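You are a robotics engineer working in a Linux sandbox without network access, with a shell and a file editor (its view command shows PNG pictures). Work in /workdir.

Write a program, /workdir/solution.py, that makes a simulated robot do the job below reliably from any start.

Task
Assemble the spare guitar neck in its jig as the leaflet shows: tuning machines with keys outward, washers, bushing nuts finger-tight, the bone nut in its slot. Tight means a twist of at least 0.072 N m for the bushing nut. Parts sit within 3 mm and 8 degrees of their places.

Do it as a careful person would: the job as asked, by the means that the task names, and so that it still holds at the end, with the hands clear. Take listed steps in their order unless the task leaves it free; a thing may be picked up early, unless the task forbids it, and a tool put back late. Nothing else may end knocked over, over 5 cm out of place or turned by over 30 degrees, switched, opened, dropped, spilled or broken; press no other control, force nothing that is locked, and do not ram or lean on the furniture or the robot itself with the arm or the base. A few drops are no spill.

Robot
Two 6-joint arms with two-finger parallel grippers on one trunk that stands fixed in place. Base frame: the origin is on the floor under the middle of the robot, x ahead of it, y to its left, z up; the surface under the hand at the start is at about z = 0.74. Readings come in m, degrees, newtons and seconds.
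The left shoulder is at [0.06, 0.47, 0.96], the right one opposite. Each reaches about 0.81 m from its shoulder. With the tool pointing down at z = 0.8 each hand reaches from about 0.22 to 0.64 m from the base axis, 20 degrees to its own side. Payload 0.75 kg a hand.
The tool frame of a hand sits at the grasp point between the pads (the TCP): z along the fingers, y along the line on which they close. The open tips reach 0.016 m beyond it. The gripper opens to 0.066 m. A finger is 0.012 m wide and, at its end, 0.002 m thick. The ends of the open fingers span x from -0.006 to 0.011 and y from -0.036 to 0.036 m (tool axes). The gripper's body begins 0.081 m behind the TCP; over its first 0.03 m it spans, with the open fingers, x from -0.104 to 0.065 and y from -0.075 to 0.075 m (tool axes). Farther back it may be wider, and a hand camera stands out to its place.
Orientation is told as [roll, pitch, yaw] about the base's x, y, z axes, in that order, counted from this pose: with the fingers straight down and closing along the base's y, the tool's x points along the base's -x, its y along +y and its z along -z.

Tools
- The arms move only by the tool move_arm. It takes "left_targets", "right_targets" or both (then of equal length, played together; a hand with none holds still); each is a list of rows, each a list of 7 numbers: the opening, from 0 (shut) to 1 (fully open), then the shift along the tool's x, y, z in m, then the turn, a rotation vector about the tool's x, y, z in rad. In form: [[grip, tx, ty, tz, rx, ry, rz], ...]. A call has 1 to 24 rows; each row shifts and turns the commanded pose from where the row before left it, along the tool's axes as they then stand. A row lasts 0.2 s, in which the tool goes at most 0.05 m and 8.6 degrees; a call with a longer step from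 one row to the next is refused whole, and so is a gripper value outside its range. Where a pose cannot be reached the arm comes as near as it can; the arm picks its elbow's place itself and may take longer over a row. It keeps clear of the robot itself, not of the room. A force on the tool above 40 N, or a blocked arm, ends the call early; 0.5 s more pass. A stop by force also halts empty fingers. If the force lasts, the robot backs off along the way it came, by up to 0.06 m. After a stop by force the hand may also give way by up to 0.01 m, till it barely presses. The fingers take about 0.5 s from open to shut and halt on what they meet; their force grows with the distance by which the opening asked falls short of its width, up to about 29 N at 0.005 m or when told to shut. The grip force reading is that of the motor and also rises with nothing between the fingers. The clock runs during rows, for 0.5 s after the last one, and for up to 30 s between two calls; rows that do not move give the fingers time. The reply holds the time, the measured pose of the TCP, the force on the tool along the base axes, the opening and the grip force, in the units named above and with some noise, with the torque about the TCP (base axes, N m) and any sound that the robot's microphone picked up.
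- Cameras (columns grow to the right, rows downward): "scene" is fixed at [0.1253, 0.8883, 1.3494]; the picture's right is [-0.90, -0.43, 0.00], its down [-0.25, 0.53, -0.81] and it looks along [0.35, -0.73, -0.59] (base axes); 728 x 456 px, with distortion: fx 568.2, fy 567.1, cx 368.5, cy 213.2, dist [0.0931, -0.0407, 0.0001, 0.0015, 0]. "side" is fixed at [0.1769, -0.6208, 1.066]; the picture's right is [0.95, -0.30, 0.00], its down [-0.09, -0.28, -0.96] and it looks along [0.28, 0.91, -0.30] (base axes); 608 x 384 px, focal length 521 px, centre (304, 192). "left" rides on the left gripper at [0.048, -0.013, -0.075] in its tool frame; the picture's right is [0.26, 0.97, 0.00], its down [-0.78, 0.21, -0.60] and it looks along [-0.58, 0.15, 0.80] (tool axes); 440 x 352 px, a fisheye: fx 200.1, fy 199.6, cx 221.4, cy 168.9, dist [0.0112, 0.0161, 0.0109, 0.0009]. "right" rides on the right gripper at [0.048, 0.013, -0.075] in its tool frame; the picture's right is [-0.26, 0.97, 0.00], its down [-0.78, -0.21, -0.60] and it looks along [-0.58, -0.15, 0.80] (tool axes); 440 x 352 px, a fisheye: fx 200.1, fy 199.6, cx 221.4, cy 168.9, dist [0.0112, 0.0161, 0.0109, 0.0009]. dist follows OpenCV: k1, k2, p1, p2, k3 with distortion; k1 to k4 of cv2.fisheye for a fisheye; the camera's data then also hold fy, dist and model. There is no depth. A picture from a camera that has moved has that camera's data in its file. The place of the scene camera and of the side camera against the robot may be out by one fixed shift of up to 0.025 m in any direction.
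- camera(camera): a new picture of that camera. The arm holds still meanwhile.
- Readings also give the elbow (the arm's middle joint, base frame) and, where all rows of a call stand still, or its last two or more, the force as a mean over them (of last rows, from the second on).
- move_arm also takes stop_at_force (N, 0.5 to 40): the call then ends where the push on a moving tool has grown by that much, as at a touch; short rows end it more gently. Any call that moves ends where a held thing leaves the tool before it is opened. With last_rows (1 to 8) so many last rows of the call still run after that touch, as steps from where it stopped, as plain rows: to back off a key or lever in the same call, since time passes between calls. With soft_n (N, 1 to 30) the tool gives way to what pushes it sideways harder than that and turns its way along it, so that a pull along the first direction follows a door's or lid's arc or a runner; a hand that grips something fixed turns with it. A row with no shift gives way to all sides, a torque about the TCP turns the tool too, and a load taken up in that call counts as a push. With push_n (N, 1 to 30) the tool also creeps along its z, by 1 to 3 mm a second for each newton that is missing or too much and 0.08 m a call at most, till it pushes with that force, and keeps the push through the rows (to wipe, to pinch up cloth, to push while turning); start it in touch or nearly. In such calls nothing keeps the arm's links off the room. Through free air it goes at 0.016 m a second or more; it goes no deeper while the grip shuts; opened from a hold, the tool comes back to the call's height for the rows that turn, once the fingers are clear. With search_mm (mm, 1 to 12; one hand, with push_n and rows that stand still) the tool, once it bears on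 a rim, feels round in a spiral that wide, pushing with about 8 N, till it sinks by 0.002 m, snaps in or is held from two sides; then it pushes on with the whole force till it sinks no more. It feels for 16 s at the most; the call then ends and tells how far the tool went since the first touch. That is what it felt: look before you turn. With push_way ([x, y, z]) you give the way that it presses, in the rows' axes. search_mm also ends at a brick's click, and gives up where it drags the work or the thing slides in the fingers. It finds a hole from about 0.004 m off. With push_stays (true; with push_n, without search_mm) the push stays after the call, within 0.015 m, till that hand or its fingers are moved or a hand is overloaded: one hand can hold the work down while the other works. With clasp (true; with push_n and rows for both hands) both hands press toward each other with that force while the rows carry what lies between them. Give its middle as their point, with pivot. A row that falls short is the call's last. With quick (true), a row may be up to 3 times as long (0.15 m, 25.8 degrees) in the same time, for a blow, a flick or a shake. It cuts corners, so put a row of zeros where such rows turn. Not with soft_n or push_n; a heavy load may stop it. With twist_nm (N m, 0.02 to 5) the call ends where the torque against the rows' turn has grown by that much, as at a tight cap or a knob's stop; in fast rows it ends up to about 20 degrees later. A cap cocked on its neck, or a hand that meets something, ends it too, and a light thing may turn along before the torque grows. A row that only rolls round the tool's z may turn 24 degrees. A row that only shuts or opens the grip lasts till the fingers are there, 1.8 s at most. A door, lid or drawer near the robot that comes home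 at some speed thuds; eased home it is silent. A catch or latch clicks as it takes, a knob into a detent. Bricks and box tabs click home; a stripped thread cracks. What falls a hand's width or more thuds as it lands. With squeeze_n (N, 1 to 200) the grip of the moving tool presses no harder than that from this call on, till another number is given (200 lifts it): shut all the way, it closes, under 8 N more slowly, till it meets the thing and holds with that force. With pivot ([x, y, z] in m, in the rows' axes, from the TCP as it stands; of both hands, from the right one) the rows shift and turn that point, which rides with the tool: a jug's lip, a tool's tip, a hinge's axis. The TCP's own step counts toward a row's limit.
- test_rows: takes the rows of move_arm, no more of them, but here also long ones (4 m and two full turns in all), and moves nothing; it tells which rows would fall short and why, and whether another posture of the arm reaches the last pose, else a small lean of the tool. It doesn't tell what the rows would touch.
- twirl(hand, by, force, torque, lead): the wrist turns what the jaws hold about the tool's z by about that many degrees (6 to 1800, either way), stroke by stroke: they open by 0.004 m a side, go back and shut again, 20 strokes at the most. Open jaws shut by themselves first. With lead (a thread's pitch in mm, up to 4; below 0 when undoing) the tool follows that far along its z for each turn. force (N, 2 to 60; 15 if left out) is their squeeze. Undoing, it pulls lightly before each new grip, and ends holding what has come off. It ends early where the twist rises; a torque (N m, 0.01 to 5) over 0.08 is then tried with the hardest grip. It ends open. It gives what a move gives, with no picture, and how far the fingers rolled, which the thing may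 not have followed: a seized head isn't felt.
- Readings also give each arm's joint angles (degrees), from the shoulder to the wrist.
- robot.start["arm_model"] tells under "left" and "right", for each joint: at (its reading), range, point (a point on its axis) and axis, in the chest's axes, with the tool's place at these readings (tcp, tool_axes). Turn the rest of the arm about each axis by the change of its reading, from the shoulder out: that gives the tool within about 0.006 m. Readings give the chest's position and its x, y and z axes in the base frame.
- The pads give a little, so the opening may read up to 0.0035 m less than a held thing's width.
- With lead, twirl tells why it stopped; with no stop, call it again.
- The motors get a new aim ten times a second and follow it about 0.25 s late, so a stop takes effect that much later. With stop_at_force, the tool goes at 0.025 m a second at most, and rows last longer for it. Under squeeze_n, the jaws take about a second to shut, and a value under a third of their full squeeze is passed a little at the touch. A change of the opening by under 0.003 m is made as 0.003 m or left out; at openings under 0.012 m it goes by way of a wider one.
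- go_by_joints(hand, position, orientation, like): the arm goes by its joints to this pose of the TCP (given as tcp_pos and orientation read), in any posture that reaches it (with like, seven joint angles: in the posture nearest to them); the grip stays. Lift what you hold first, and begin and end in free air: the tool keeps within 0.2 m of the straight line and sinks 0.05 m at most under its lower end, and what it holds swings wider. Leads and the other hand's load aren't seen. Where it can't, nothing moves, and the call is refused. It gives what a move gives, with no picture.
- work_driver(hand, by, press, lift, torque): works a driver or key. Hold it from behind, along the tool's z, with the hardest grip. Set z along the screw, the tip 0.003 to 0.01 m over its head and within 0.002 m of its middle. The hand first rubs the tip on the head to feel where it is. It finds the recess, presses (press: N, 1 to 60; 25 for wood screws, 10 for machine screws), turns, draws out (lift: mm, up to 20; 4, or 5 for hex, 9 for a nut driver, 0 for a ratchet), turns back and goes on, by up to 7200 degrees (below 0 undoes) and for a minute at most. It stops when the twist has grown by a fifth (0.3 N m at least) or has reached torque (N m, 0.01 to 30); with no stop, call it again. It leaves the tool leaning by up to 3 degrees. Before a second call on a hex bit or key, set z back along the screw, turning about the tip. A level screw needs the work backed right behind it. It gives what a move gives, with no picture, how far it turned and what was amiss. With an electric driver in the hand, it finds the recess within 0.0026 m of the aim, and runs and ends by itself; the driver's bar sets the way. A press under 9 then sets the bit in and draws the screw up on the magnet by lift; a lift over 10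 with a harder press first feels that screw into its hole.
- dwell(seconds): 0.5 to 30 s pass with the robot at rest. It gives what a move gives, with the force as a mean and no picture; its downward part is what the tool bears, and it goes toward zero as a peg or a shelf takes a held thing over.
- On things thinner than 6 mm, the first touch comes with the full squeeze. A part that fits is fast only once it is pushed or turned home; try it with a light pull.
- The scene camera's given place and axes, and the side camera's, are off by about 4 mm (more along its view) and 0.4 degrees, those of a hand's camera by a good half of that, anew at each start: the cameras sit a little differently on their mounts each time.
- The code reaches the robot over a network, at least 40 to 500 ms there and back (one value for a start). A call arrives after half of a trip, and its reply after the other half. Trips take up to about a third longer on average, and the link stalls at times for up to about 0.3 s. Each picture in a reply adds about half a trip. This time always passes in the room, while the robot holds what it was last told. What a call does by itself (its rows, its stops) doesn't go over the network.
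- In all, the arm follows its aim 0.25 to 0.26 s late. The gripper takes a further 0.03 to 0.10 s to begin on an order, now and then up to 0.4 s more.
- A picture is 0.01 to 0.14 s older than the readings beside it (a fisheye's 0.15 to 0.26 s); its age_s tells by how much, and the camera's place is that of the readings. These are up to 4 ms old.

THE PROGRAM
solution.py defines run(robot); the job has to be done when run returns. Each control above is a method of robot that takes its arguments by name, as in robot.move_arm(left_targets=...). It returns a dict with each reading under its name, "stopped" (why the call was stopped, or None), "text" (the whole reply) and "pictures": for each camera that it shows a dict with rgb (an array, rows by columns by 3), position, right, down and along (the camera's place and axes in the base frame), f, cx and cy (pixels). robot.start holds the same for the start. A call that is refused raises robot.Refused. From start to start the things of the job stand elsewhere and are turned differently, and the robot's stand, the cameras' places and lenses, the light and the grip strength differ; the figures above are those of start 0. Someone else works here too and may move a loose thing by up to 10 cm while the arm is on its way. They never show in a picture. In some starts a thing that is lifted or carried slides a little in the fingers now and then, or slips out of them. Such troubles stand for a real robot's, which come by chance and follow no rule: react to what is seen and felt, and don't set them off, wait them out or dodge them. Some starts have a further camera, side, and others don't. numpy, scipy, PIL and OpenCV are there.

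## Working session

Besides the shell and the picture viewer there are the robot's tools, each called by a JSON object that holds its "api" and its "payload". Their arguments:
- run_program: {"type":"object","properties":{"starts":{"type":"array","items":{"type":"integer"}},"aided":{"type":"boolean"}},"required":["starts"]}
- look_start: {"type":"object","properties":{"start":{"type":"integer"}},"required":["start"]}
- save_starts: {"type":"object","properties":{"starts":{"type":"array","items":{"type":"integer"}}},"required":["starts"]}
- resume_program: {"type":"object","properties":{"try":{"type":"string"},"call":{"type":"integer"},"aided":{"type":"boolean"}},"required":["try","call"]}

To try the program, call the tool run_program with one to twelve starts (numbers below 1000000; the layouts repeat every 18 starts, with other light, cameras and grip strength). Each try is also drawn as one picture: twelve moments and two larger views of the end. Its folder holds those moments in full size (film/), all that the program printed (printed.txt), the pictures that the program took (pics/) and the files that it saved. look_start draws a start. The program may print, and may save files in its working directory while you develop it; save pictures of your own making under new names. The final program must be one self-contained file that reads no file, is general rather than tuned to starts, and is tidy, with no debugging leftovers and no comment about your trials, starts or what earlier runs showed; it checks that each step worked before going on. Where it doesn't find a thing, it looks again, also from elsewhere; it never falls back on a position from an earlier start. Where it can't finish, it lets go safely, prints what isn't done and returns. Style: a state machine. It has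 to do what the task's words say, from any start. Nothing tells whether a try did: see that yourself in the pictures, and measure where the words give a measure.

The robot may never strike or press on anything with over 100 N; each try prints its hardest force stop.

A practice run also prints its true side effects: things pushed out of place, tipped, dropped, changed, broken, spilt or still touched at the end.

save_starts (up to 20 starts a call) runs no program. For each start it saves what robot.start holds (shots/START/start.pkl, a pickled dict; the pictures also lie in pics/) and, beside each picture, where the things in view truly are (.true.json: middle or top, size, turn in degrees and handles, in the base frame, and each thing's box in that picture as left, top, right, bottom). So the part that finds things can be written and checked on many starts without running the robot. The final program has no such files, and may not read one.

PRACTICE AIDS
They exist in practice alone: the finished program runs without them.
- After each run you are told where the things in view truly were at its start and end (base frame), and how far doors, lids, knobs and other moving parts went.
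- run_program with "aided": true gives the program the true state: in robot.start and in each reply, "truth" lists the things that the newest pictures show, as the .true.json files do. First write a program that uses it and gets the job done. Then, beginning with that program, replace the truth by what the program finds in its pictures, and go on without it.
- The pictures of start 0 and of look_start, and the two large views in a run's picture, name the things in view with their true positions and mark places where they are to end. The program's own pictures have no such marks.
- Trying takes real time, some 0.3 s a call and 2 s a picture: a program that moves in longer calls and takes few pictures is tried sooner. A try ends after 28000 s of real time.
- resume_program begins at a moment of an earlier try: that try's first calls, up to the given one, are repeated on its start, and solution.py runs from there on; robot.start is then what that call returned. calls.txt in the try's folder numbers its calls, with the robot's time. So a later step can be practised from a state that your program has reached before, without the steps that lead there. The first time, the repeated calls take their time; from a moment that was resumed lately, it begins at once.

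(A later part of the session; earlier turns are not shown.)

```bash
cd /workdir && cat src/e_parts.py src/f_shop.py
```

```text
# ---------------------------------------------------------------- the small parts and how they are seen

class Outline:
    """Edges by which a bright metal part is recognised; either side of an edge may be the darker one."""

    def __init__(self, *solids):
        self.solids = solids
        self.points, self.ways, self.radii, self.weights = np.zeros((0, 3)), np.zeros((0, 3)), np.zeros(0), np.zeros(0)

    def _add(self, points, ways, radius, weight):
        self.points, self.ways = np.r_[self.points, points], np.r_[self.ways, ways / norm(ways)[:, None]]
        self.radii, self.weights = np.r_[self.radii, [radius] * len(ways)], np.r_[self.weights, [weight] * len(ways)]
        return self

    def rim(self, corners, height, weight=1.0, each=1):
        """A level polygon, with so many points on each side."""
        corners = np.c_[corners, np.full(len(corners), height)]
        sides = np.repeat(np.roll(corners, -1, 0) - corners, each, 0)
        shares = np.tile((np.arange(each) + 1) / (each + 1), len(corners))[:, None]
        return self._add(np.repeat(corners, each, 0) + shares * sides, sides, 0.0, weight)

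    def rod(self, start, end, radius, weight=1.0, count=6):
        points, ways = np.linspace(start, end, count), np.tile(np.subtract(end, start), (count, 1))
        return self._add(points, ways, radius, weight)._add(points, ways, -radius, weight)

    def seen_from(self, eye):
        """Points, directions and weights of the edges that show to an eye, given in the part's own frame."""
        sideways = np.cross(self.ways, eye - self.points)
        points = self.points + self.radii[:, None] * sideways / (norm(sideways)[:, None] + 1e-9)
        distances, shown = norm(points - eye), np.ones(len(points), bool)
        for solid in self.solids:
            near, _, far, _ = solid.crossing(eye, (points - eye) / distances[:, None])
            shown &= np.minimum(far, distances) - near < 0.8
        return points[shown], self.ways[shown], self.weights[shown]


def edge_evidence(picture, outline, poses):
    """For some poses near the first: the sum of the picture's edges along the outline, the weight seen and that due."""
    points, ways, weights = outline.seen_from(carry(inverse(poses[0]), picture.eye))
    pixels = picture.project(carry(poses[0], points))
    along = picture.project(carry(poses[0], points + 0.1 * ways)) - pixels
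    along, shown, sums = along / (norm(along)[:, None] + 1e-9), picture.shows(pixels), np.zeros(len(poses))
    if shown.any():
        cosine, sine = along[shown].T
        tensor = picture.edges(picture.project(points[shown] @ poses[:, :3, :3].transpose(0, 2, 1) + poses[:, None, :3, 3]))
        across = np.maximum((tensor * np.c_[sine * sine, -2 * sine * cosine, cosine * cosine]).sum(-1), 0)
        lengthwise = np.maximum(tensor[..., 0] + tensor[..., 2] - across, 0)
        sums = (np.log1p(np.sqrt(across) / 0.02) - np.log1p(np.sqrt(lengthwise) / 0.02)) @ weights[shown]
    return np.broadcast_arrays(sums, weights[shown].sum(), weights.sum())


def outline_scores(pictures, outline, poses):
    sums, weights, due = np.sum([edge_evidence(picture, outline, poses) for picture in pictures], 0)
    return sums / np.maximum(weights, 0.6 * due / len(pictures))


def fit_outline(pictures, outline, pose, spread, axes=np.eye(4), rounds=7, count=400):
    """The pose at which the outline suits the pictures best, and how well.

    It is sought within about this spread along and about some axes, which are given in the part's frame.
    """
    random = np.random.default_rng(0)
    mean, root = np.zeros(6), np.diag(np.asarray(spread, float))
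    for index in range(rounds):
        steps = mean + random.standard_normal((count * (3 if index == 0 else 1), 6)) @ root.T
        steps[0] = mean
        moves = np.tile(np.eye(4), (len(steps), 1, 1))
        moves[:, :3, :3], moves[:, :3, 3] = Rotation.from_rotvec(steps[:, 3:], degrees=True).as_matrix(), steps[:, :3]
        poses = pose @ axes @ moves @ inverse(axes)
        scores = outline_scores(pictures, outline, poses)
        order = np.argsort(0.01 * ((steps / (np.asarray(spread) + 1e-3)) ** 2).sum(1) - scores)
        elite = steps[order[:12]]
        mean = elite[0] if index < 2 else elite.mean(0)
        root = np.linalg.cholesky(np.cov(elite.T) + 0.12 * root @ root.T + 1e-12 * np.eye(6))
    return poses[order[0]], float(scores[order[0]])


def stadium(half_width, half_length, count=7):
    """Corners of a rectangle whose ends along y are rounded off."""
    angles = np.linspace(0, np.pi, count)
    cap = np.c_[half_width * np.cos(angles), half_length - half_width + half_width * np.sin(angles)]
    return np.r_[cap, -cap]


def grip_at(point, yaw, lean):
    """The tool with the middle of its fingertips at a point."""
    return shift(*point) @ pointing(yaw, lean) @ shift(*-TIP)


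def tip_rise(lean):
    """How far the middle of a leaning fingertip lies above its lower corner."""
    return (TIP_X[1] - TIP_X[0]) / 2 * abs(np.sin(np.radians(lean)))


def lean_of(tool):
    """How far a tool whose fingers close level leans forward."""
    return np.degrees(np.arctan2(-tool[2, 0], -tool[2, 2]))


def corner_grip(height, rise, lean):
    """The tool with its fingertips' lower corner at a height, and their edge at most rise higher on the part's axis."""
    half, angle = (TIP_X[1] - TIP_X[0]) / 2, np.radians(lean)
    ahead = max(half * np.cos(angle) - rise / max(abs(np.tan(angle)), 1e-6), 0.0)
    return grip_at((np.sign(lean) * ahead, 0, height + tip_rise(lean)), 0, lean)


def laid(rotation, centre, height):
    """A posture: a part so turned, with its centre at a height over the origin."""
    return shift(z=height) @ rotation @ shift(*-np.array(centre))


class Part(Body):
    """A small part. Its origin lies in the middle of its underside; TURNS about z leave it as it was.

    It is sought in POSTURES, on the parts board also in those ON_BOARD, and later also in those it may have FALLEN
    into; each comes with the yaws to try. It counts as seen where its OUTLINE scores SURE and its swatch lies within
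    SHADES of the table's brightness.

    The fingers come down at OPENING, within AIM of their place and PRESS beyond it, and read GRIP once they hold it.
    Its MAKESHIFTS are grasps that will do only for moving it. If it lies astray, it is pinched at its HANDLE.
    """

    COUNT, TURNS, AIM, PRESS, SWIVEL, SURE = 6, (0,), 0.8, 0.0, 18.0, 0.8
    POSTURES, ON_BOARD, FALLEN, MAKESHIFTS = [(np.eye(4), range(1))], [], [], []

    def __init__(self, pose):
        super().__init__([], self.SOLIDS)
        self.pose, self.score, self.post, self.done = pose, 0.0, None, False

    @property
    def centre(self):
        return carry(self.pose, self.CENTRE)

    def level_axes(self):
        """The world's axes at the part's centre, in its own frame."""
        return inverse(self.pose) @ shift(*self.centre)

    def doubt(self):
        """Spread of a lying part's pose, in mm and degrees along and about the world's axes."""
        return np.array([0.8, 0.8, 0.3, 0, 0, 1.0])

    def turns(self, pose):
        return self.TURNS

    def grip(self, grasp):
        return self.GRIP

    def swatch(self):
        return carry(self.pose, self.SWATCH)

    def settled(self, pose):
        """The pose into which the part falls when it is let go in this one, just over the table."""
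        postures = [posture @ turn(Z, angle) for posture, _ in self.POSTURES + self.FALLEN for angle in self.TURNS]
        posture = max(postures, key=lambda posture: posture[2, :3] @ pose[2, :3])
        return upright(*carry(pose, self.CENTRE)[:2], 0, heading(pose @ inverse(posture))) @ posture


def astray(pose):
    return tilt_of(pose) > 55


class Machine(Part):
    """A tuning machine; its key points along x."""

    NAME, GRIP, OPENING, AIM = 'tuning machine', (16.5, 21.0), 30.0, 1.2
    CENTRE, HANDLE, POST_GRIP = (0, 0, 5.4), (0, 0, 26), (2.5, 8.5)
    SOLIDS = [Prism(rectangle(-10, 10, -10, 10), 0, 11), Prism(circle(4, 8), 11, 41.5),
              Prism(rectangle(10, 24, -2.5, 2.5), 4, 10), Prism(stadium(7.8, 11.3, 4) + (31, 0), 4, 10)]
    HOUSING, KEY = rectangle(-9.25, 9.25, -9.25, 9.25), stadium(7.2, 11, 9) + (31.1, 0)
    OUTLINE = (Outline(Prism(HOUSING, 0, 10.8), Prism(KEY, 5, 9.1), Prism(circle(2.4), 10.8, 41.5))
               .rim(HOUSING, 10.8, each=6).rim(KEY, 9.1).rim(KEY, 5)
               .rod((12, 0, 7.4), (21, 0, 7.4), 1.85, 0.6, 4).rod((0, 0, 19), (0, 0, 37), 2.5, 0.6))
    SURE, SWATCH, SHADES = 0.66, [(31, y, 8) for y in (-5, 0, 5)], (-0.8, 1)
    POSTURES = [(np.eye(4), range(0, 360, 6))]
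    MAKESHIFTS = [grip_at((0, 0, 22), yaw, lean) for yaw in range(0, 360, 30) for lean in range(-24, 37, 12)]

    def grip(self, grasp):
        return self.POST_GRIP if carry(grasp, TIP)[2] > 15 else self.GRIP

    def grasps(self, pose):
        return [grip_at((0, 0, 5.4 + tip_rise(lean)), yaw, lean) for yaw in (0, 180) for lean in range(-32, 41, 4)]


class Washer(Part):
    NAME, GRIP, OPENING, PRESS = 'washer', (12.5, 16.5), 21.0, 2.0
    THICKNESS, CENTRE, TURNS = 1.8, (0, 0, 0.9), range(0, 360, 24)
    SOLIDS = [Prism(circle(8.2), 0, THICKNESS)]
    OUTLINE = Outline().rim(circle(7.9, 24), THICKNESS).rim(circle(4.6, 16), THICKNESS)
    SWATCH, SHADES = np.c_[circle(6.2, 8), np.full(8, THICKNESS)], (-0.95, 1)
    ON_BOARD = [(shift(z=PEG_SHOULDER - BOARD_TOP), range(1)), (laid(turn(Y, 35), CENTRE, 5.3), range(0, 360, 30))]

    def doubt(self):
        return np.array([0.8, 0.8, 0.6, 3, 3, 3] if tilt_of(self.pose) > 10 else [0.8, 0.8, 0, 0, 0, 0])

    def turns(self, pose):
        """A leaning washer, which slopes down along its x, is taken only by its level diameter."""
        return (0,) if tilt_of(pose) > 10 else self.TURNS

    def grasps(self, pose):
        """Only upright fingers, set down on the surface, catch the rim of a washer that lies flat."""
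        on_peg = abs(pose[2, 3] - PEG_SHOULDER) < 2
        leans = range(12, 45, 4) if tilt_of(pose) > 10 else range(0, 29 if on_peg else 1, 4)
        return [corner_grip(0.0, 0.6, lean) for lean in leans]


class Nut(Part):
    """A bushing nut, standing on its stem; two flats of its head face along y."""

    NAME, GRIP, OPENING = 'bushing nut', (9.0, 12.6), 18.0
    WIDTH, HEIGHT, STEM, TURNS = 10.4, 12.0, 7.0, range(0, 360, 60)
    CENTRE = HANDLE = (0, 0, 9.75)
    SOLIDS = [Prism(circle(6.5, 6), 0, HEIGHT)]
    OUTLINE = (Outline(Prism(circle(5.95, 6), 7.5, HEIGHT), Prism(circle(3.85, 14), 0, 7.5))
               .rim(circle(5.95, 6), HEIGHT, each=4).rim(circle(3.05, 14), HEIGHT, 2).rim(circle(6.2, 6), 7.5, 0.3, each=4)
               .rim(circle(3.9, 14), 0, 0.7).rim(circle(3.05, 14), 0).rod((0, 0, 1), (0, 0, 6), 3.9, 0.5, 4))
    ON_POST = Outline(Prism(circle(2.5), 0, 22)).rim(circle(5.95, 6), HEIGHT, each=4).rim(circle(3.05, 14), HEIGHT)
    SHADES = (-4, -0.55)
    POSTURES = [(np.eye(4), range(0, 60, 15)), (laid(turn(X, 180), CENTRE, 2.25), range(0, 60, 15))]
    FALLEN = [(laid(turn(Y, 90) @ turn(Z, 90), CENTRE, WIDTH / 2), range(0, 360, 15))]
    MAKESHIFTS = [turn(Z, yaw) @ corner_grip(7.6, 1.0, lean) for yaw in (-20, 0, 20) for lean in range(-32, 41, 8)]

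    def doubt(self):
        return np.array([0.8, 0.8, 0, 0, 0, 5.0])

    def swatch(self):
        """The mouth of its bore, if that faces up."""
        mouths = carry(self.pose, [(0, 0, 0), (0, 0, self.HEIGHT)])
        return mouths[mouths[:, 2] > mouths[:, 2].min() + 9]

    def grasps(self, pose):
        return [corner_grip(self.STEM + 0.6, 1.0, lean) for lean in range(0, 41, 4)]


class Bone(Part):
    """The bone nut; it is longest along x."""

    NAME, COUNT, GRIP, OPENING, SWIVEL, HEIGHT = 'bone nut', 1, (38.0, 44.0), 52.0, 0.0, 9.3
    CENTRE = HANDLE = (0, 0, HEIGHT / 2)
    SOLIDS = [Prism(rectangle(-21, 21, -2.5, 2.5), 0, HEIGHT)]
    OUTLINE = Outline(*SOLIDS).rim(SOLIDS[0].outline, HEIGHT, each=8).rim(SOLIDS[0].outline, 0, 0.5, each=8)
    SWATCH, SHADES = [(x, 0, 8) for x in (-14, 0, 14)], (-0.4, 1)
    POSTURES, ON_BOARD = [], [(shift(z=PEDESTAL - BOARD_TOP), range(0, 180, 6))]
    FALLEN = [(np.eye(4), range(0, 180, 6))]

    def grasps(self, pose):
        """By its ends, above what goes into the slot."""
        return [turn(Z, yaw) @ corner_grip(5.0, 0.8, lean) for yaw in (90, -90) for lean in range(0, 41, 4)]


KINDS = (Machine, Bone, Washer, Nut)


# ---------------------------------------------------------------- the bench: what stands where, and what can be done

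BACK_LEAN, TIPPING = -36, 84


class Bench:
    """Both arms and everything on the table."""

    def __init__(self, robot):
        self.jig, self.board, self.neck, self.rest = self.bodies = [make_jig(), make_board(), make_neck(), make_rest()]
        self.robot, self.calibration = robot, Calibration(robot.start, self.bodies)
        self.arms = [Arm(robot, side, self.calibration) for side in SIDES]
        self.left, self.right = self.arms
        self.located, self.parts, self.neck_seated = [], [], False
        self.table, self.oriented, self.lost, self.phantoms = None, [], [], []
        self.random, self.whim = np.random.default_rng(0), 0.0

    def look(self, arm):
        """A picture from an arm's camera, which also tells where that arm truly is."""
        picture = arm.picture()
        picture.fits = self.calibration.absorb_edges(picture, self.located)
        return picture

    def take(self, arm):
        """Send the other arm out of this one's way."""
        for other in self.arms:
            home = self.calibration.base @ shift(300, -380 * SIDES[other.side], 930) @ pointing(20 * SIDES[other.side], 0)
            if other is not arm and norm(other.pose[:3, 3] - home[:3, 3]) > 40:
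                other.travel(home)
        return arm

    def supports(self):
        """What a small part may lie on."""
        return [self.jig, self.board, self.rest] + [self.neck] * self.neck_seated

    def nearer_arm(self, point):
        return min(self.arms, key=lambda arm: norm(point - self.calibration.shoulder(arm.side)))

    def known(self, kind):
        return [part for part in self.parts if isinstance(part, kind)]

    def missing(self, kind):
        return kind.COUNT - len(self.known(kind))

    def loose(self, kind):
        return [part for part in self.known(kind) if part.post is None]

    def open_posts(self, kind):
        return [post for post in POSTS if all(part.post != post for part in self.known(kind))]

    def lose(self, part):
        """Give up what was known of a part, but for the place near which it is to be sought."""
        self.parts.remove(part)
        self.lost.append(part)

    def on_headstock(self, post, height=0.0, yaw=0.0):
        return upright(*carry(self.neck.pose, (*post, HEAD_THICKNESS + height)), yaw)

    def room(self, arm, pose, opening, spared, heights=(3, 12, 30)):
        """Clearance of a hand that comes down to a pose, from everything but the spared things."""
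        points, needed = hand_points(arm.side, opening)
        points = np.concatenate([carry(pose, points) + height * Z for height in heights])
        needed, low = np.tile(needed, len(heights)), points[:, 2] < 75
        if not low.any():
            return 10.0
        obstacles = [thing for thing in self.bodies + self.parts if thing not in spared]
        return min(clearance(points[low], needed[low], obstacles), (points[:, 2] - needed).min())

    def merit(self, arm, part, grasp, poses):
        """How well an arm can hold a part by a grasp in all these poses; below zero where it can't.

        After a trouble the bench's whim blurs the merits, so that the same way is not tried over and over.
        """
        if not all(arm.reaches(pose @ grasp) for pose in poses):
            return -10.0
        room = min(self.room(arm, pose @ grasp, part.OPENING, [part]) for pose in poses)
        slack = LONGEST_REACH - max(arm.stretch(pose @ grasp) for pose in poses)
        roll = abs(self.calibration.joints(arm.side, poses[0] @ grasp, exact=False)[5])
        ease = min(slack, 10) / 10 + 1.5 * abs((poses[0] @ grasp)[2, 2]) ** 4 - 0.1 * roll
        return room if room < 0 else (min(room, 3.0) + ease) * (1 - self.whim * self.random.random())

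    def best_turn(self, arm, part, grasp, pose):
        """Of the poses that are alike for a part, the best for a grasp, with its merit."""
        poses = [pose @ turn(Z, angle) for angle in part.turns(pose)]
        return max(((self.merit(arm, part, grasp, [pose]), pose) for pose in poses), key=lambda entry: entry[0])

    def ways(self, part, rate, grasps=None):
        """Arms and grasps for a part, the best first, each with the merit that rate gives it."""
        ways = [(rate(arm, grasp), arm, grasp)
                for arm in self.arms for grasp in (part.grasps(part.pose) if grasps is None else grasps)]
        return sorted((way for way in ways if way[0] > 0), key=lambda way: -way[0])

    def best_way(self, part, ways, pose):
        """Of these ways, the best that also works where the part has this pose."""
        best = (0.0, None, None)
        for merit, arm, grasp in ways:
            if merit > best[0]:
                best = max(best, (min(merit, self.best_turn(arm, part, grasp, pose)[0]), arm, grasp), key=lambda way: way[0])
        return best

    def foreseen(self):
        """The bench as it will be with the machines and the neck in the jig, but without the loose parts."""
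        later, neck = copy.copy(self), copy.copy(self.neck)
        neck.pose = NECK_SEATED
        later.bodies = [neck if body is self.neck else body for body in self.bodies]
        later.parts = [Machine(pocket_pose(post)) for post in POSTS]
        return later

    def inside_table(self, points):
        """How far these points lie from the table's edge."""
        return (self.table.levels[2:] - points @ self.table.normals[2:].T).min(-1)

    def free_room(self, part, pose):
        """Clearance of a part in a pose from everything else and from the table's edge."""
        corners, others = carry(pose, part.corners), [thing for thing in self.bodies + self.parts if thing is not part]
        return min(clearance(corners, 2.0, others), self.inside_table(corners).min() - 5)

    def spare_places(self, near):
        """Places on the bare table between the robot and the jig, the nearest to a point first."""
        places = table_grid((-294, -50, -220, 560), 12.0)[:, ::2].reshape(-1, 3)
        places = places[(surface(places, self.bodies) == 0) & (self.inside_table(places) > 15)]
        return places[np.argsort(norm(places[:, :2] - near[:2]))]

    def stopover(self, part, rate):
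        """How to take a part and where to put it down, so that it can be taken on well: merit, arm, grasp, pose."""
        first_ways, last_ways = self.takings(part), self.ways(part, rate, part.grasps(np.eye(4)))
        between = np.mean([self.calibration.shoulder(side) for side in SIDES], 0) + 330 * X
        best = (0.0, None, None, None)
        for count, place in enumerate(self.spare_places(between) if first_ways and last_ways else []):
            for yaw in range(0, 360 // len(part.TURNS), 15):
                pose = upright(*place, yaw)
                room = self.free_room(part, pose)
                if room > best[0]:
                    onward = self.best_way(part, last_ways, pose)[0]
                    if onward > best[0]:
                        merit, arm, grasp = self.best_way(part, first_ways, pose)
                        best = max(best, (min(merit, onward, room), arm, grasp, pose), key=lambda way: way[0])
            if best[0] > 0 and best[0] > min(3.5, first_ways[0][0], last_ways[0][0]) - count / 40:
                break
        merit, arm, grasp, pose = best
        return merit, arm, grasp, self.best_turn(arm, part, grasp, pose)[1] if merit else None

    def resting_poses(self, arm, part, grasp, lean):
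        """Roomy poses on the table in which an arm can set a part down with its tool at a lean, the nearest first."""
        later = self.foreseen()
        for place in self.spare_places(part.centre):
            roomy = min(clearance(place + np.c_[circle(14), np.full(12, height)], 0, later.bodies + later.parts)
                        for height in (2, 25)) > 9 and self.inside_table(place) > 35
            for yaw in sorted(range(-180, 180, 15), key=abs) * bool(roomy):
                tool = pointing(arm.bearing(place) + yaw, lean)
                pose = tool @ inverse(grasp)
                lowest = np.r_[carry(pose, part.corners), carry(tool, TIP_CORNERS)][:, 2].min()
                pose = shift(*(place - carry(pose, part.CENTRE))[:2], -lowest) @ pose
                if (arm.reaches(shift(z=SAFE_HEIGHT) @ pose @ grasp) and self.free_room(part, pose) > 9.5
                        and self.merit(arm, part, grasp, [pose]) > 3.5 * (1 - self.whim)):
                    yield pose

    def pinches(self, part, pose, leans, sides=(0,)):
        """Ways to pinch a part that lies astray, with the tool facing where the part's axis points, or aside from that."""
        inverted = tilt_of(pose) > 160
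        yaws = heading(pose) + np.array(part.TURNS) if inverted else [np.degrees(np.arctan2(pose[1, 2], pose[0, 2]))]
        ways = []
        for yaw, lean in itertools.product(np.add.outer(yaws, sides).ravel(), leans):
            point = carry(pose, part.HANDLE) + 2.5 * pointing(yaw, lean)[:3, 2]
            point[2] = max(point[2], surface(point, self.supports()) + 0.4 + tip_rise(lean))
            grasp = inverse(pose) @ grip_at(point, yaw, lean)
            ways += [(self.merit(arm, part, grasp, [pose, shift(z=40) @ pose]), arm, grasp) for arm in self.arms]
        return sorted((way for way in ways if way[0] > 0), key=lambda way: -way[0])

    def takings(self, part, makeshifts=True):
        """All ways to take a part as it lies, the best first."""
        if astray(part.pose):
            return self.pinches(part, part.pose, range(-32, 45, 4), (0, 180))
        ways = self.ways(part, lambda arm, grasp: self.best_turn(arm, part, grasp, part.pose)[0])
        if makeshifts and max((way[0] for way in ways), default=0) < 4:
            ways += self.ways(part, lambda arm, grasp: 0.8 * self.best_turn(arm, part, grasp, part.pose)[0], part.MAKESHIFTS)
        return sorted(ways, key=lambda way: -way[0])

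    def rearrangement(self, part):
        """A move that leaves a part lying better: arm, grasp and the pose in which to set it down.

        One that lies astray is taken with the hand leaning back and set down with it leaning forward, which tips it
        by nearly a quarter turn. Otherwise, or where the hand can't lean back, it is taken as it lies to a roomy place.
        """
        tippings = self.pinches(part, part.pose, [BACK_LEAN]) if astray(part.pose) else []
        for ways, angle in ((tippings, TIPPING), (self.takings(part), 0)):
            for _, arm, grasp in ways[:4]:
                for pose in self.resting_poses(arm, part, grasp, lean_of(part.pose @ grasp) + angle):
                    then = part.settled(pose)
                    if not astray(then) or all(self.pinches(part, nudge(then, [0, 0, 0, 0, 0, yaw]), [BACK_LEAN])
                                               for yaw in (-0.15, 0.15)):
                        return arm, grasp, pose
        raise Trouble(f'a {part.NAME} cannot be moved from where it lies')

    def hemmed_in(self):
        """A loose part that can be taken now, but hardly once the machines and the neck are in, if there is one."""
        later = self.foreseen()
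        for part in self.loose(Nut) + self.loose(Washer):
            then = max((way[0] for way in later.takings(part, False)), default=0)
            if then < 3 and max((way[0] for way in self.takings(part)), default=0) > then + 0.5:
                return part
        return None

    def choose(self, parts, posts, rate):
        """The next move for parts of one kind: part, post, arm, grasp and, if it has to go in two stages, a stopover.

        The parts are shared out among the posts so that as many as possible go straight there.
        """
        rates = [remembered(functools.partial(rate, post)) for post in posts]
        plans = []
        for part in parts:
            taking = remembered(lambda arm, grasp: self.best_turn(arm, part, grasp, part.pose)[0])
            plans.append([(self.ways(part, lambda arm, grasp: giving(arm, grasp) > 0 and min(
                giving(arm, grasp), taking(arm, grasp))) + [(0.0, None, None)])[0] for giving in rates])
        merits = np.array([[plan[0] for plan in row] for row in plans])
        pairs = sorted(zip(*linear_sum_assignment(-np.sqrt(merits))), key=lambda pair: pair[1])
        for row, column in pairs:
            if merits[row, column] > 2.5:
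                return parts[row], posts[column], *plans[row][column][1:], None
        row, column = np.unravel_index(merits.argmax(), merits.shape)
        best = (merits[row, column], parts[row], posts[column], *plans[row][column][1:], None)
        for row in sorted(range(len(parts)), key=lambda row: -parts[row].pose[1, 3]):
            column = dict(pairs).get(row, 0)
            merit, *move = self.stopover(parts[row], rates[column])
            best = max(best, (0.7 * merit, parts[row], posts[column], *move), key=lambda plan: plan[0])
            if best[0] > 2:
                break
        if best[0] > 0:
            return best[1:]
        raise Trouble(f'no {parts[0].NAME} can be reached')


def remembered(rate):
    """The same rating of an arm and a grasp, worked out only once for each."""
    known = {}

    def recall(arm, grasp):
        key = arm.side, grasp.tobytes()
        if key not in known:
            known[key] = rate(arm, grasp)
        return known[key]

    return recall
```

```bash
cd /workdir && cat src/g_skills.py src/h_neck.py
```

```text
# ---------------------------------------------------------------- handling parts

def sight(pictures, part, spread):
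    """Correct a part's pose from pictures of it; tells whether they show it there."""
    pose, part.score = fit_outline(pictures, part.OUTLINE, part.pose, spread, part.level_axes())
    debug('sight', part.NAME, (step_between(part.pose, pose) * [1, 1, 1, 57, 57, 57]).round(1), round(part.score, 2))
    if part.score > 0.7 * part.SURE:
        part.pose = pose
    return part.score > 0.7 * part.SURE


def inspect(bench, arm, part):
    """Look at a part from close by, as it may have been moved or misjudged. Tells whether it lies about as expected."""
    pictures, expected = [bench.look(arm)], part.pose
    seen = sight(pictures, part, 2 * part.doubt()) and shaded_right(pictures, part)
    places = table_grid((-6, 6.1, -6, 6.1), 1.0).reshape(-1, 3) + part.centre
    places[:, 2] = surface(places, bench.supports())
    rivals = [rival for rival in recognise(bench, pictures, type(part), places, True) if rival.score > 0.9 * part.SURE]
    debug('rivals', [(round(100 * rival.score), round(tilt_of(rival.pose))) for rival in rivals])
    best = max(rivals, key=lambda rival: rival.score, default=None)
    if best is not None and (not seen or best.score > part.score + 0.12):
        part.pose = best.pose
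    elif not seen:
        bench.phantoms.append(part)
        bench.lose(part)
        raise Trouble(f'a {part.NAME} is not where it was')
    step = step_between(expected, part.pose)
    return norm(step[:3]) < 4 and np.degrees(norm(step[3:])) < 14


def centred(held):
    """A part's pose in the hand once the pads have drawn it to their middle and squared its faces along y."""
    facing = np.sign(held[1, 1]) * (abs(held[1, 1]) > 0.93)
    return nudge(held, np.r_[0, -held[1, 3], 0, np.cross(facing * held[:3, 1], Y)])


def in_hand(bench, arm):
    """Look how a part lies in the hand, where it may have slid or swivelled between the pads; tells whether it's seen.

    One picture can't tell a slide along the line of sight, so none is sought.
    """
    picture, part, held = bench.look(arm), arm.load, arm.held
    if not arm.holds():
        raise Trouble(f'the fingers have lost a {part.NAME}')
    pinch = carry(held, carry(inverse(held), TIP - 2 * Z) * Z)
    ray = pinch - bench.calibration.mount(arm.side)[:3, 3]
    axes = inverse(held) @ shift(*pinch) @ turn(Y, np.degrees(np.arctan2(ray[0], ray[2])))
    pose, score = fit_outline([picture], part.OUTLINE, arm.load_pose, (1, 0.15, 0, 0, 0, 0), axes)
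    swivelled, its_score = fit_outline([picture], part.OUTLINE, arm.load_pose, (1.5, 0.15, 0, 0, part.SWIVEL, 0), axes, count=800)
    angle = np.degrees(norm(step_between(pose, swivelled)[3:]))
    if angle > 4 and its_score > score + 0.12 + angle / 150:
        pose, score = swivelled, its_score
    debug('in hand', (step_between(np.eye(4), inverse(arm.load_pose) @ pose) * [1, 1, 1, 57, 57, 57]).round(1), round(score * 100), round(its_score * 100))
    if score > 0.2:
        part.pose, arm.held = pose, inverse(arm.pose) @ pose
    return score > 0.2


def check_hand(bench, arm):
    if not in_hand(bench, arm):
        raise Trouble(f'a {arm.load.NAME} does not lie well in the hand')


def pick(bench, arm, part, grasp):
    """Take a part and lift it. Tells whether it did; it doesn't if the part proves to lie otherwise."""
    least, most = part.grip(grasp)
    if not astray(part.pose):
        part.pose = bench.best_turn(arm, part, grasp, part.pose)[1]
    bench.take(arm).travel(shift(z=40) @ part.pose @ grasp, part.OPENING)
    if not inspect(bench, arm, part):
        return False
    arm.slide(arm.standoff(part.pose @ grasp))
    if not sight([bench.look(arm)], part, part.doubt()):
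        return False
    miss = arm.land(part.pose @ grasp, part.AIM, press=part.PRESS)
    debug('landed', miss)
    if norm(miss[:2]) > 3 or miss[2] > 2.5:
        raise Trouble(f'the fingers do not get down round a {part.NAME}')
    if part.PRESS:
        arm.stay()
    arm.set_opening(0)
    debug('picked', (inverse(arm.pose) @ part.pose)[:3, 3] - inverse(grasp)[:3, 3], arm.opening)
    if not least < arm.opening < most:
        arm.set_opening(part.OPENING)
        raise Trouble(f'the fingers have missed a {part.NAME}')
    arm.load, arm.held, arm.width = part, centred(inverse(arm.pose) @ part.pose), arm.opening
    arm.slide(shift(z=15) @ arm.pose)
    in_hand(bench, arm)
    return True


def release(arm):
    """Let go without a jerk and draw the hand up."""
    part, arm.load = arm.load, None
    arm.set_opening(part.OPENING)
    arm.slide(shift(z=30) @ arm.pose)


def put_down(bench, arm, pose):
    """Set the part that an arm holds down on the bare table."""
    part = arm.load
    arm.travel(arm.standoff(pose @ inverse(arm.held)))
    planned = pose @ inverse(arm.held)
    in_hand(bench, arm)
    tool = max((pose @ inverse(arm.held), planned), key=arm.reaches)
    lowest = np.r_[carry(tool @ arm.held, part.corners), carry(tool, TIP_CORNERS)][:, 2].min()
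    miss = arm.land(shift(z=-lowest) @ tool, 2.0, press=2.0)
    debug('put down', arm.load_pose[:3, 3], round(tilt_of(arm.load_pose)), miss)
    part.pose = part.settled(arm.load_pose)
    release(arm)


def set_aside(bench, arm):
    """Empty a hand after a trouble: put down the part that it holds, or take note that it's gone."""
    part = arm.load
    if part.post is not None:
        return release(arm)
    if not arm.holds():
        part.pose = arm.load_pose
        bench.lose(part)
        return release(arm)
    grasp = inverse(arm.held)
    for lean in sorted(range(-32, 45, 4), key=lambda lean: abs(lean - lean_of(part.settled(arm.load_pose) @ grasp))):
        for pose in bench.resting_poses(arm, part, grasp, lean):
            return put_down(bench, arm, pose)
    raise Trouble(f'there is no room to put down a {part.NAME}')


def rearrange(bench, part):
    arm, grasp, pose = bench.rearrangement(part)
    debug('fetch', 'aside', part.NAME, part.pose[:3, 3], round(tilt_of(part.pose)), arm.side, round(lean_of(part.pose @ grasp)), pose[:2, 3].round(), round(lean_of(pose @ grasp)))
    if pick(bench, arm, part, grasp):
        put_down(bench, arm, pose)


def fetch(bench, kind, posts, rate):
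    """Get a part of this kind into a hand that can take it to one of the posts; returns the arm and the post."""
    for _ in range(10):
        if not bench.loose(kind):
            raise Missing(f'no loose {kind.NAME} is in sight')
        ready = [part for part in bench.loose(kind) if not astray(part.pose)]
        if not ready:
            rearrange(bench, bench.loose(kind)[0])
            continue
        part, post, arm, grasp, stopover = bench.choose(ready, posts, rate)
        debug('fetch', kind.NAME, part.pose[:3, 3], round(tilt_of(part.pose)), post, arm.side, round(lean_of(part.pose @ grasp)), None if stopover is None else stopover[:2, 3].round())
        if pick(bench, arm, part, grasp):
            if stopover is None:
                return arm, post
            put_down(bench, arm, stopover)
    raise Trouble(f'no {kind.NAME} can be brought to its place')


# ---------------------------------------------------------------- tuning machines

def cornered(arm, seat, tilt, inset, height):
    """A machine tipped onto the corner away from its key and toward the arm, so far in from the pocket's corner."""
    side = np.sign((arm.calibration.shoulder(arm.side) - seat[:3, 3]) @ seat[:3, 1])
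    corner = np.array([-9.6, 9.6 * side, 0])
    return (seat @ shift(*corner) @ shift(inset, -side * inset, height) @ turn(Y, -tilt) @ turn(X, -side * tilt)
            @ shift(*-corner))


def seat_machine(bench, arm, seat):
    """Dip one corner into the pocket, slide it against both walls and stand the machine up there."""
    def tool(*stage):
        return cornered(arm, seat, *stage) @ inverse(arm.held)

    arm.travel(shift(z=16) @ seat @ inverse(arm.held))
    for _ in range(4):
        check_hand(bench, arm)
        arm.approach(tool(7, 2.5, 0))
        arm.glide(tool(7, 2.5, 0), free=False)
        arm.work([tool(7, -3.5, -1), tool(4, -3.5, -2), tool(0, -3.5, -5), tool(0, 0, -6)], pace=3)
        off = inverse(seat) @ arm.load_pose
        debug('seat', off[:3, 3], round(tilt_of(off), 1), round(heading(off), 1))
        if norm(off[:2, 3]) < 1.6 and off[2, 3] < 1.5:
            arm.work([tool(0, 0, -1.5)])
            arm.load.pose = seat
            return release(arm)
        arm.work([shift(z=8) @ arm.pose])
        arm.slide(shift(z=16) @ seat @ inverse(arm.held))
    raise Trouble('a tuning machine does not go into its pocket')


def check_machine(bench, pictures, machine, post):
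    """Look whether a machine stands flat in its pocket; if not, it counts as loose again."""
    machine.pose, machine.post, machine.done = pocket_pose(post), None, False
    if not sight(pictures, machine, (0.8, 0.8, 0.8, 3, 3, 2)):
        bench.lose(machine)
        raise Trouble('a tuning machine is not in its pocket')
    off = inverse(pocket_pose(post)) @ machine.pose
    debug('machine', post, off[:3, 3], round(tilt_of(off), 1), round(heading(off), 1))
    if norm(carry(off, (0, 0, 35))[:2]) > 3.2:
        raise Trouble('a tuning machine stands askew in its pocket')
    machine.pose, machine.post, machine.done = pocket_pose(post), post, True


def fit_machine(bench, post):
    seat, model = pocket_pose(post), Machine(np.eye(4))
    arm, _ = fetch(bench, Machine, [post],
                   lambda _, arm, grasp: bench.merit(arm, model, grasp, [seat, cornered(arm, seat, 7, 2.5, 2)]))
    machine = arm.load
    seat_machine(bench, arm, seat)
    check_machine(bench, [bench.look(arm)], machine, post)


def check_machines(bench):
    pictures = look_over(bench, [np.array([x, y, 20.0]) for x in (-25, 25) for y in (-25, 25)], distance=170)
    for machine in bench.known(Machine):
        check_machine(bench, pictures, machine, machine.post)


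# ---------------------------------------------------------------- the neck

NECK_MASS, NECK_BALANCE, HEEL = 0.45, 262.0, np.array([0.0, 535.0, 0.0])
COLLAR_HEIGHT, CARRYING_HEIGHT = 4.2, 73.0


def sight_neck(bench, spread):
    """Correct the neck's pose from both hands' pictures; if it's in the left hand, also how it lies there."""
    arm, neck = bench.left, bench.neck
    if arm.load is neck and not arm.holds():
        raise Trouble('the fingers have lost the neck')
    expected = arm.load_pose if arm.load is neck else neck.pose
    for widening in (1, 3):
        neck.pose = expected
        bench.calibration.loosen(neck, widening * np.array(spread))
        fits = [bench.look(each).fits.get(neck, (0, 1)) for each in bench.arms]
        debug('neck', step_between(NECK_SEATED, neck.pose)[:3], np.degrees(step_between(NECK_SEATED, neck.pose)[3:]), np.ravel(fits))
        if all(fitting > max(20, 0.4 * due) for fitting, due in fits):
            arm.held = inverse(arm.pose) @ neck.pose
            return
    neck.pose = expected
    if arm.load is not neck:
        bench.located.remove(neck)
    raise Trouble('the neck is not where it should be')


def neck_heights(neck):
    """How far the last pair of holes and the heel lie above their places."""
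    return carry(neck.pose, [(0, 40, 0), HEEL])[:, 2] - NECK_SEATED[2, 3]


def on_posts(neck):
    return norm(neck.pose[:2, 3]) < 4 and abs(heading(neck.pose)) < 2 and neck_heights(neck)[0] < 18


def resting_pose(bench):
    return shift(z=REST_TOP) @ bench.rest.pose


def grasp_neck(bench):
    """Take the neck where it balances, with the right hand's camera over the pockets."""
    arm, neck = bench.left, bench.neck
    for spare, lean in itertools.product((6, 3, 0), range(12, 43, 2)):
        grasp = grip_at((0, NECK_BALANCE, 1 + tip_rise(lean)), -90, lean)
        if all(arm.reaches(shift(spare, -spare) @ pose @ grasp) for pose in (neck.pose, NECK_SEATED, resting_pose(bench))):
            break
    else:
        raise Trouble('the neck is out of reach')
    bench.take(arm).travel(shift(z=45) @ neck.pose @ grasp, FULL_OPENING)
    bench.right.watch((15, 5, 30), 205, 45)
    sight_neck(bench, (3, 3, 1, 0.3, 0.3, 0.5))
    arm.land(neck.pose @ grasp, 1.5)
    arm.set_opening(0)
    if not 38 < arm.opening < 50:
        raise Trouble('the fingers have missed the neck')
    arm.load, arm.held, arm.width = neck, inverse(arm.pose) @ neck.pose, arm.opening
    arm.bear(NECK_MASS)


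def move_neck(bench, pose, pace, spread):
    bench.left.slide(pose @ inverse(bench.left.held), pace=pace)
    sight_neck(bench, spread)


def neck_aim(height, pitch):
    return shift(z=height) @ NECK_SEATED @ turn(X, pitch)


def thread_neck(bench):
    """Bring the neck over the jig and lower it, headstock first, till the posts stand through their holes."""
    neck, start = bench.neck, bench.neck.pose
    for pose in (shift(z=12) @ start, shift(z=CARRYING_HEIGHT - start[2, 3]) @ start):
        move_neck(bench, pose, 12, (2, 2, 2, 1.5, 1.5, 0.5))
    for attempt in range(8):
        move_neck(bench, neck_aim(44, 1.5), 12, (2, 2, 2, 1.5, 1.5, 0.5))
        move_neck(bench, neck_aim(36, 1.5), 4, (1, 1, 1, 0.3, 0.3, 0.3))
        if norm(neck.pose[:2, 3]) < 1.6 + 0.1 * attempt:
            move_neck(bench, neck_aim(20, 1.5), 4, (1, 1, 3, 0.6, 0.3, 0.3))
            if neck_heights(neck)[0] < 28:
                move_neck(bench, neck_aim(9, 1.5), 4, (1, 1, 3, 0.6, 0.3, 0.3))
                if on_posts(neck):
                    return
    raise Trouble('the headstock does not go over the posts')


def jiggle(arm, goal, beat):
    """Go to a pose while the first and the last joint, which leave the height alone, sweep the headstock about."""
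    first, last = arm.aimed, arm.calibration.joints(arm.side, goal)
    steps = np.arange(1, 24)
    path = first + (last - first) * np.minimum(steps / 12, 1)[:, None]
    path[:-1, 0] += np.radians(0.16) * np.sin(2 * np.pi * (steps[:-1] + beat) / 17)
    path[:-1, 5] += np.radians(0.46) * np.sin(2 * np.pi * (steps[:-1] + beat) / 6)
    arm.follow(list(path), free=False)


def seat_neck(bench):
    """With the heel in the air and the headstock resting lightly, work the holes over the machines' collars."""
    arm, neck = bench.left, bench.neck
    for attempt in range(10):
        nose = neck.pose[2, 3] - NECK_SEATED[2, 3] - 6
        jiggle(arm, neck_aim(nose, np.degrees((7 - nose) / NECK_BALANCE)) @ inverse(arm.held), 23 * attempt)
        sight_neck(bench, (1, 1, 3, 1, 0.3, 0.3))
        if neck_heights(neck)[0] < COLLAR_HEIGHT - 1.5:
            return


def lay_neck(bench):
    """Let go of the neck: in the jig if the posts stand through it, else back on its rest."""
    arm, neck = bench.left, bench.neck
    if not arm.holds():
        bench.located.remove(neck)
    elif on_posts(neck):
        arm.work([neck_aim(-2, 0.7) @ inverse(arm.held), neck_aim(-3, 0.2) @ inverse(arm.held)], pace=2)
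    else:
        for pose in (arm.load_pose, resting_pose(bench)):
            arm.slide(shift(z=max(CARRYING_HEIGHT + 4 - pose[2, 3], 0)) @ pose @ inverse(arm.held), pace=12)
        arm.work([shift(z=-3) @ resting_pose(bench) @ inverse(arm.held)], pace=4)
    neck.pose, arm.load = arm.load_pose, None
    arm.bear(0.0)
    arm.work([arm.pose])
    arm.set_opening(FULL_OPENING)
    arm.slide(shift(z=45) @ arm.pose)


def fit_neck(bench):
    """Seat the neck on the machines. One that lies neither there nor on its rest is only put back on the rest."""
    neck = bench.neck
    rests = norm(step_between(neck.pose, resting_pose(bench)) * [1, 1, 1, 300, 100, 300]) < 20
    if rests:
        check_machines(bench)
    grasp_neck(bench)
    if rests:
        thread_neck(bench)
    if on_posts(neck):
        seat_neck(bench)
    lay_neck(bench)
    sight_neck(bench, (1, 1, 3, 0.6, 0.5, 0.3))
    debug('neck heights', neck_heights(neck))
    if not on_posts(neck) or neck_heights(neck).max() > 2.2:
        raise Trouble('the neck is not down in the jig')
    bench.neck_seated = True
```

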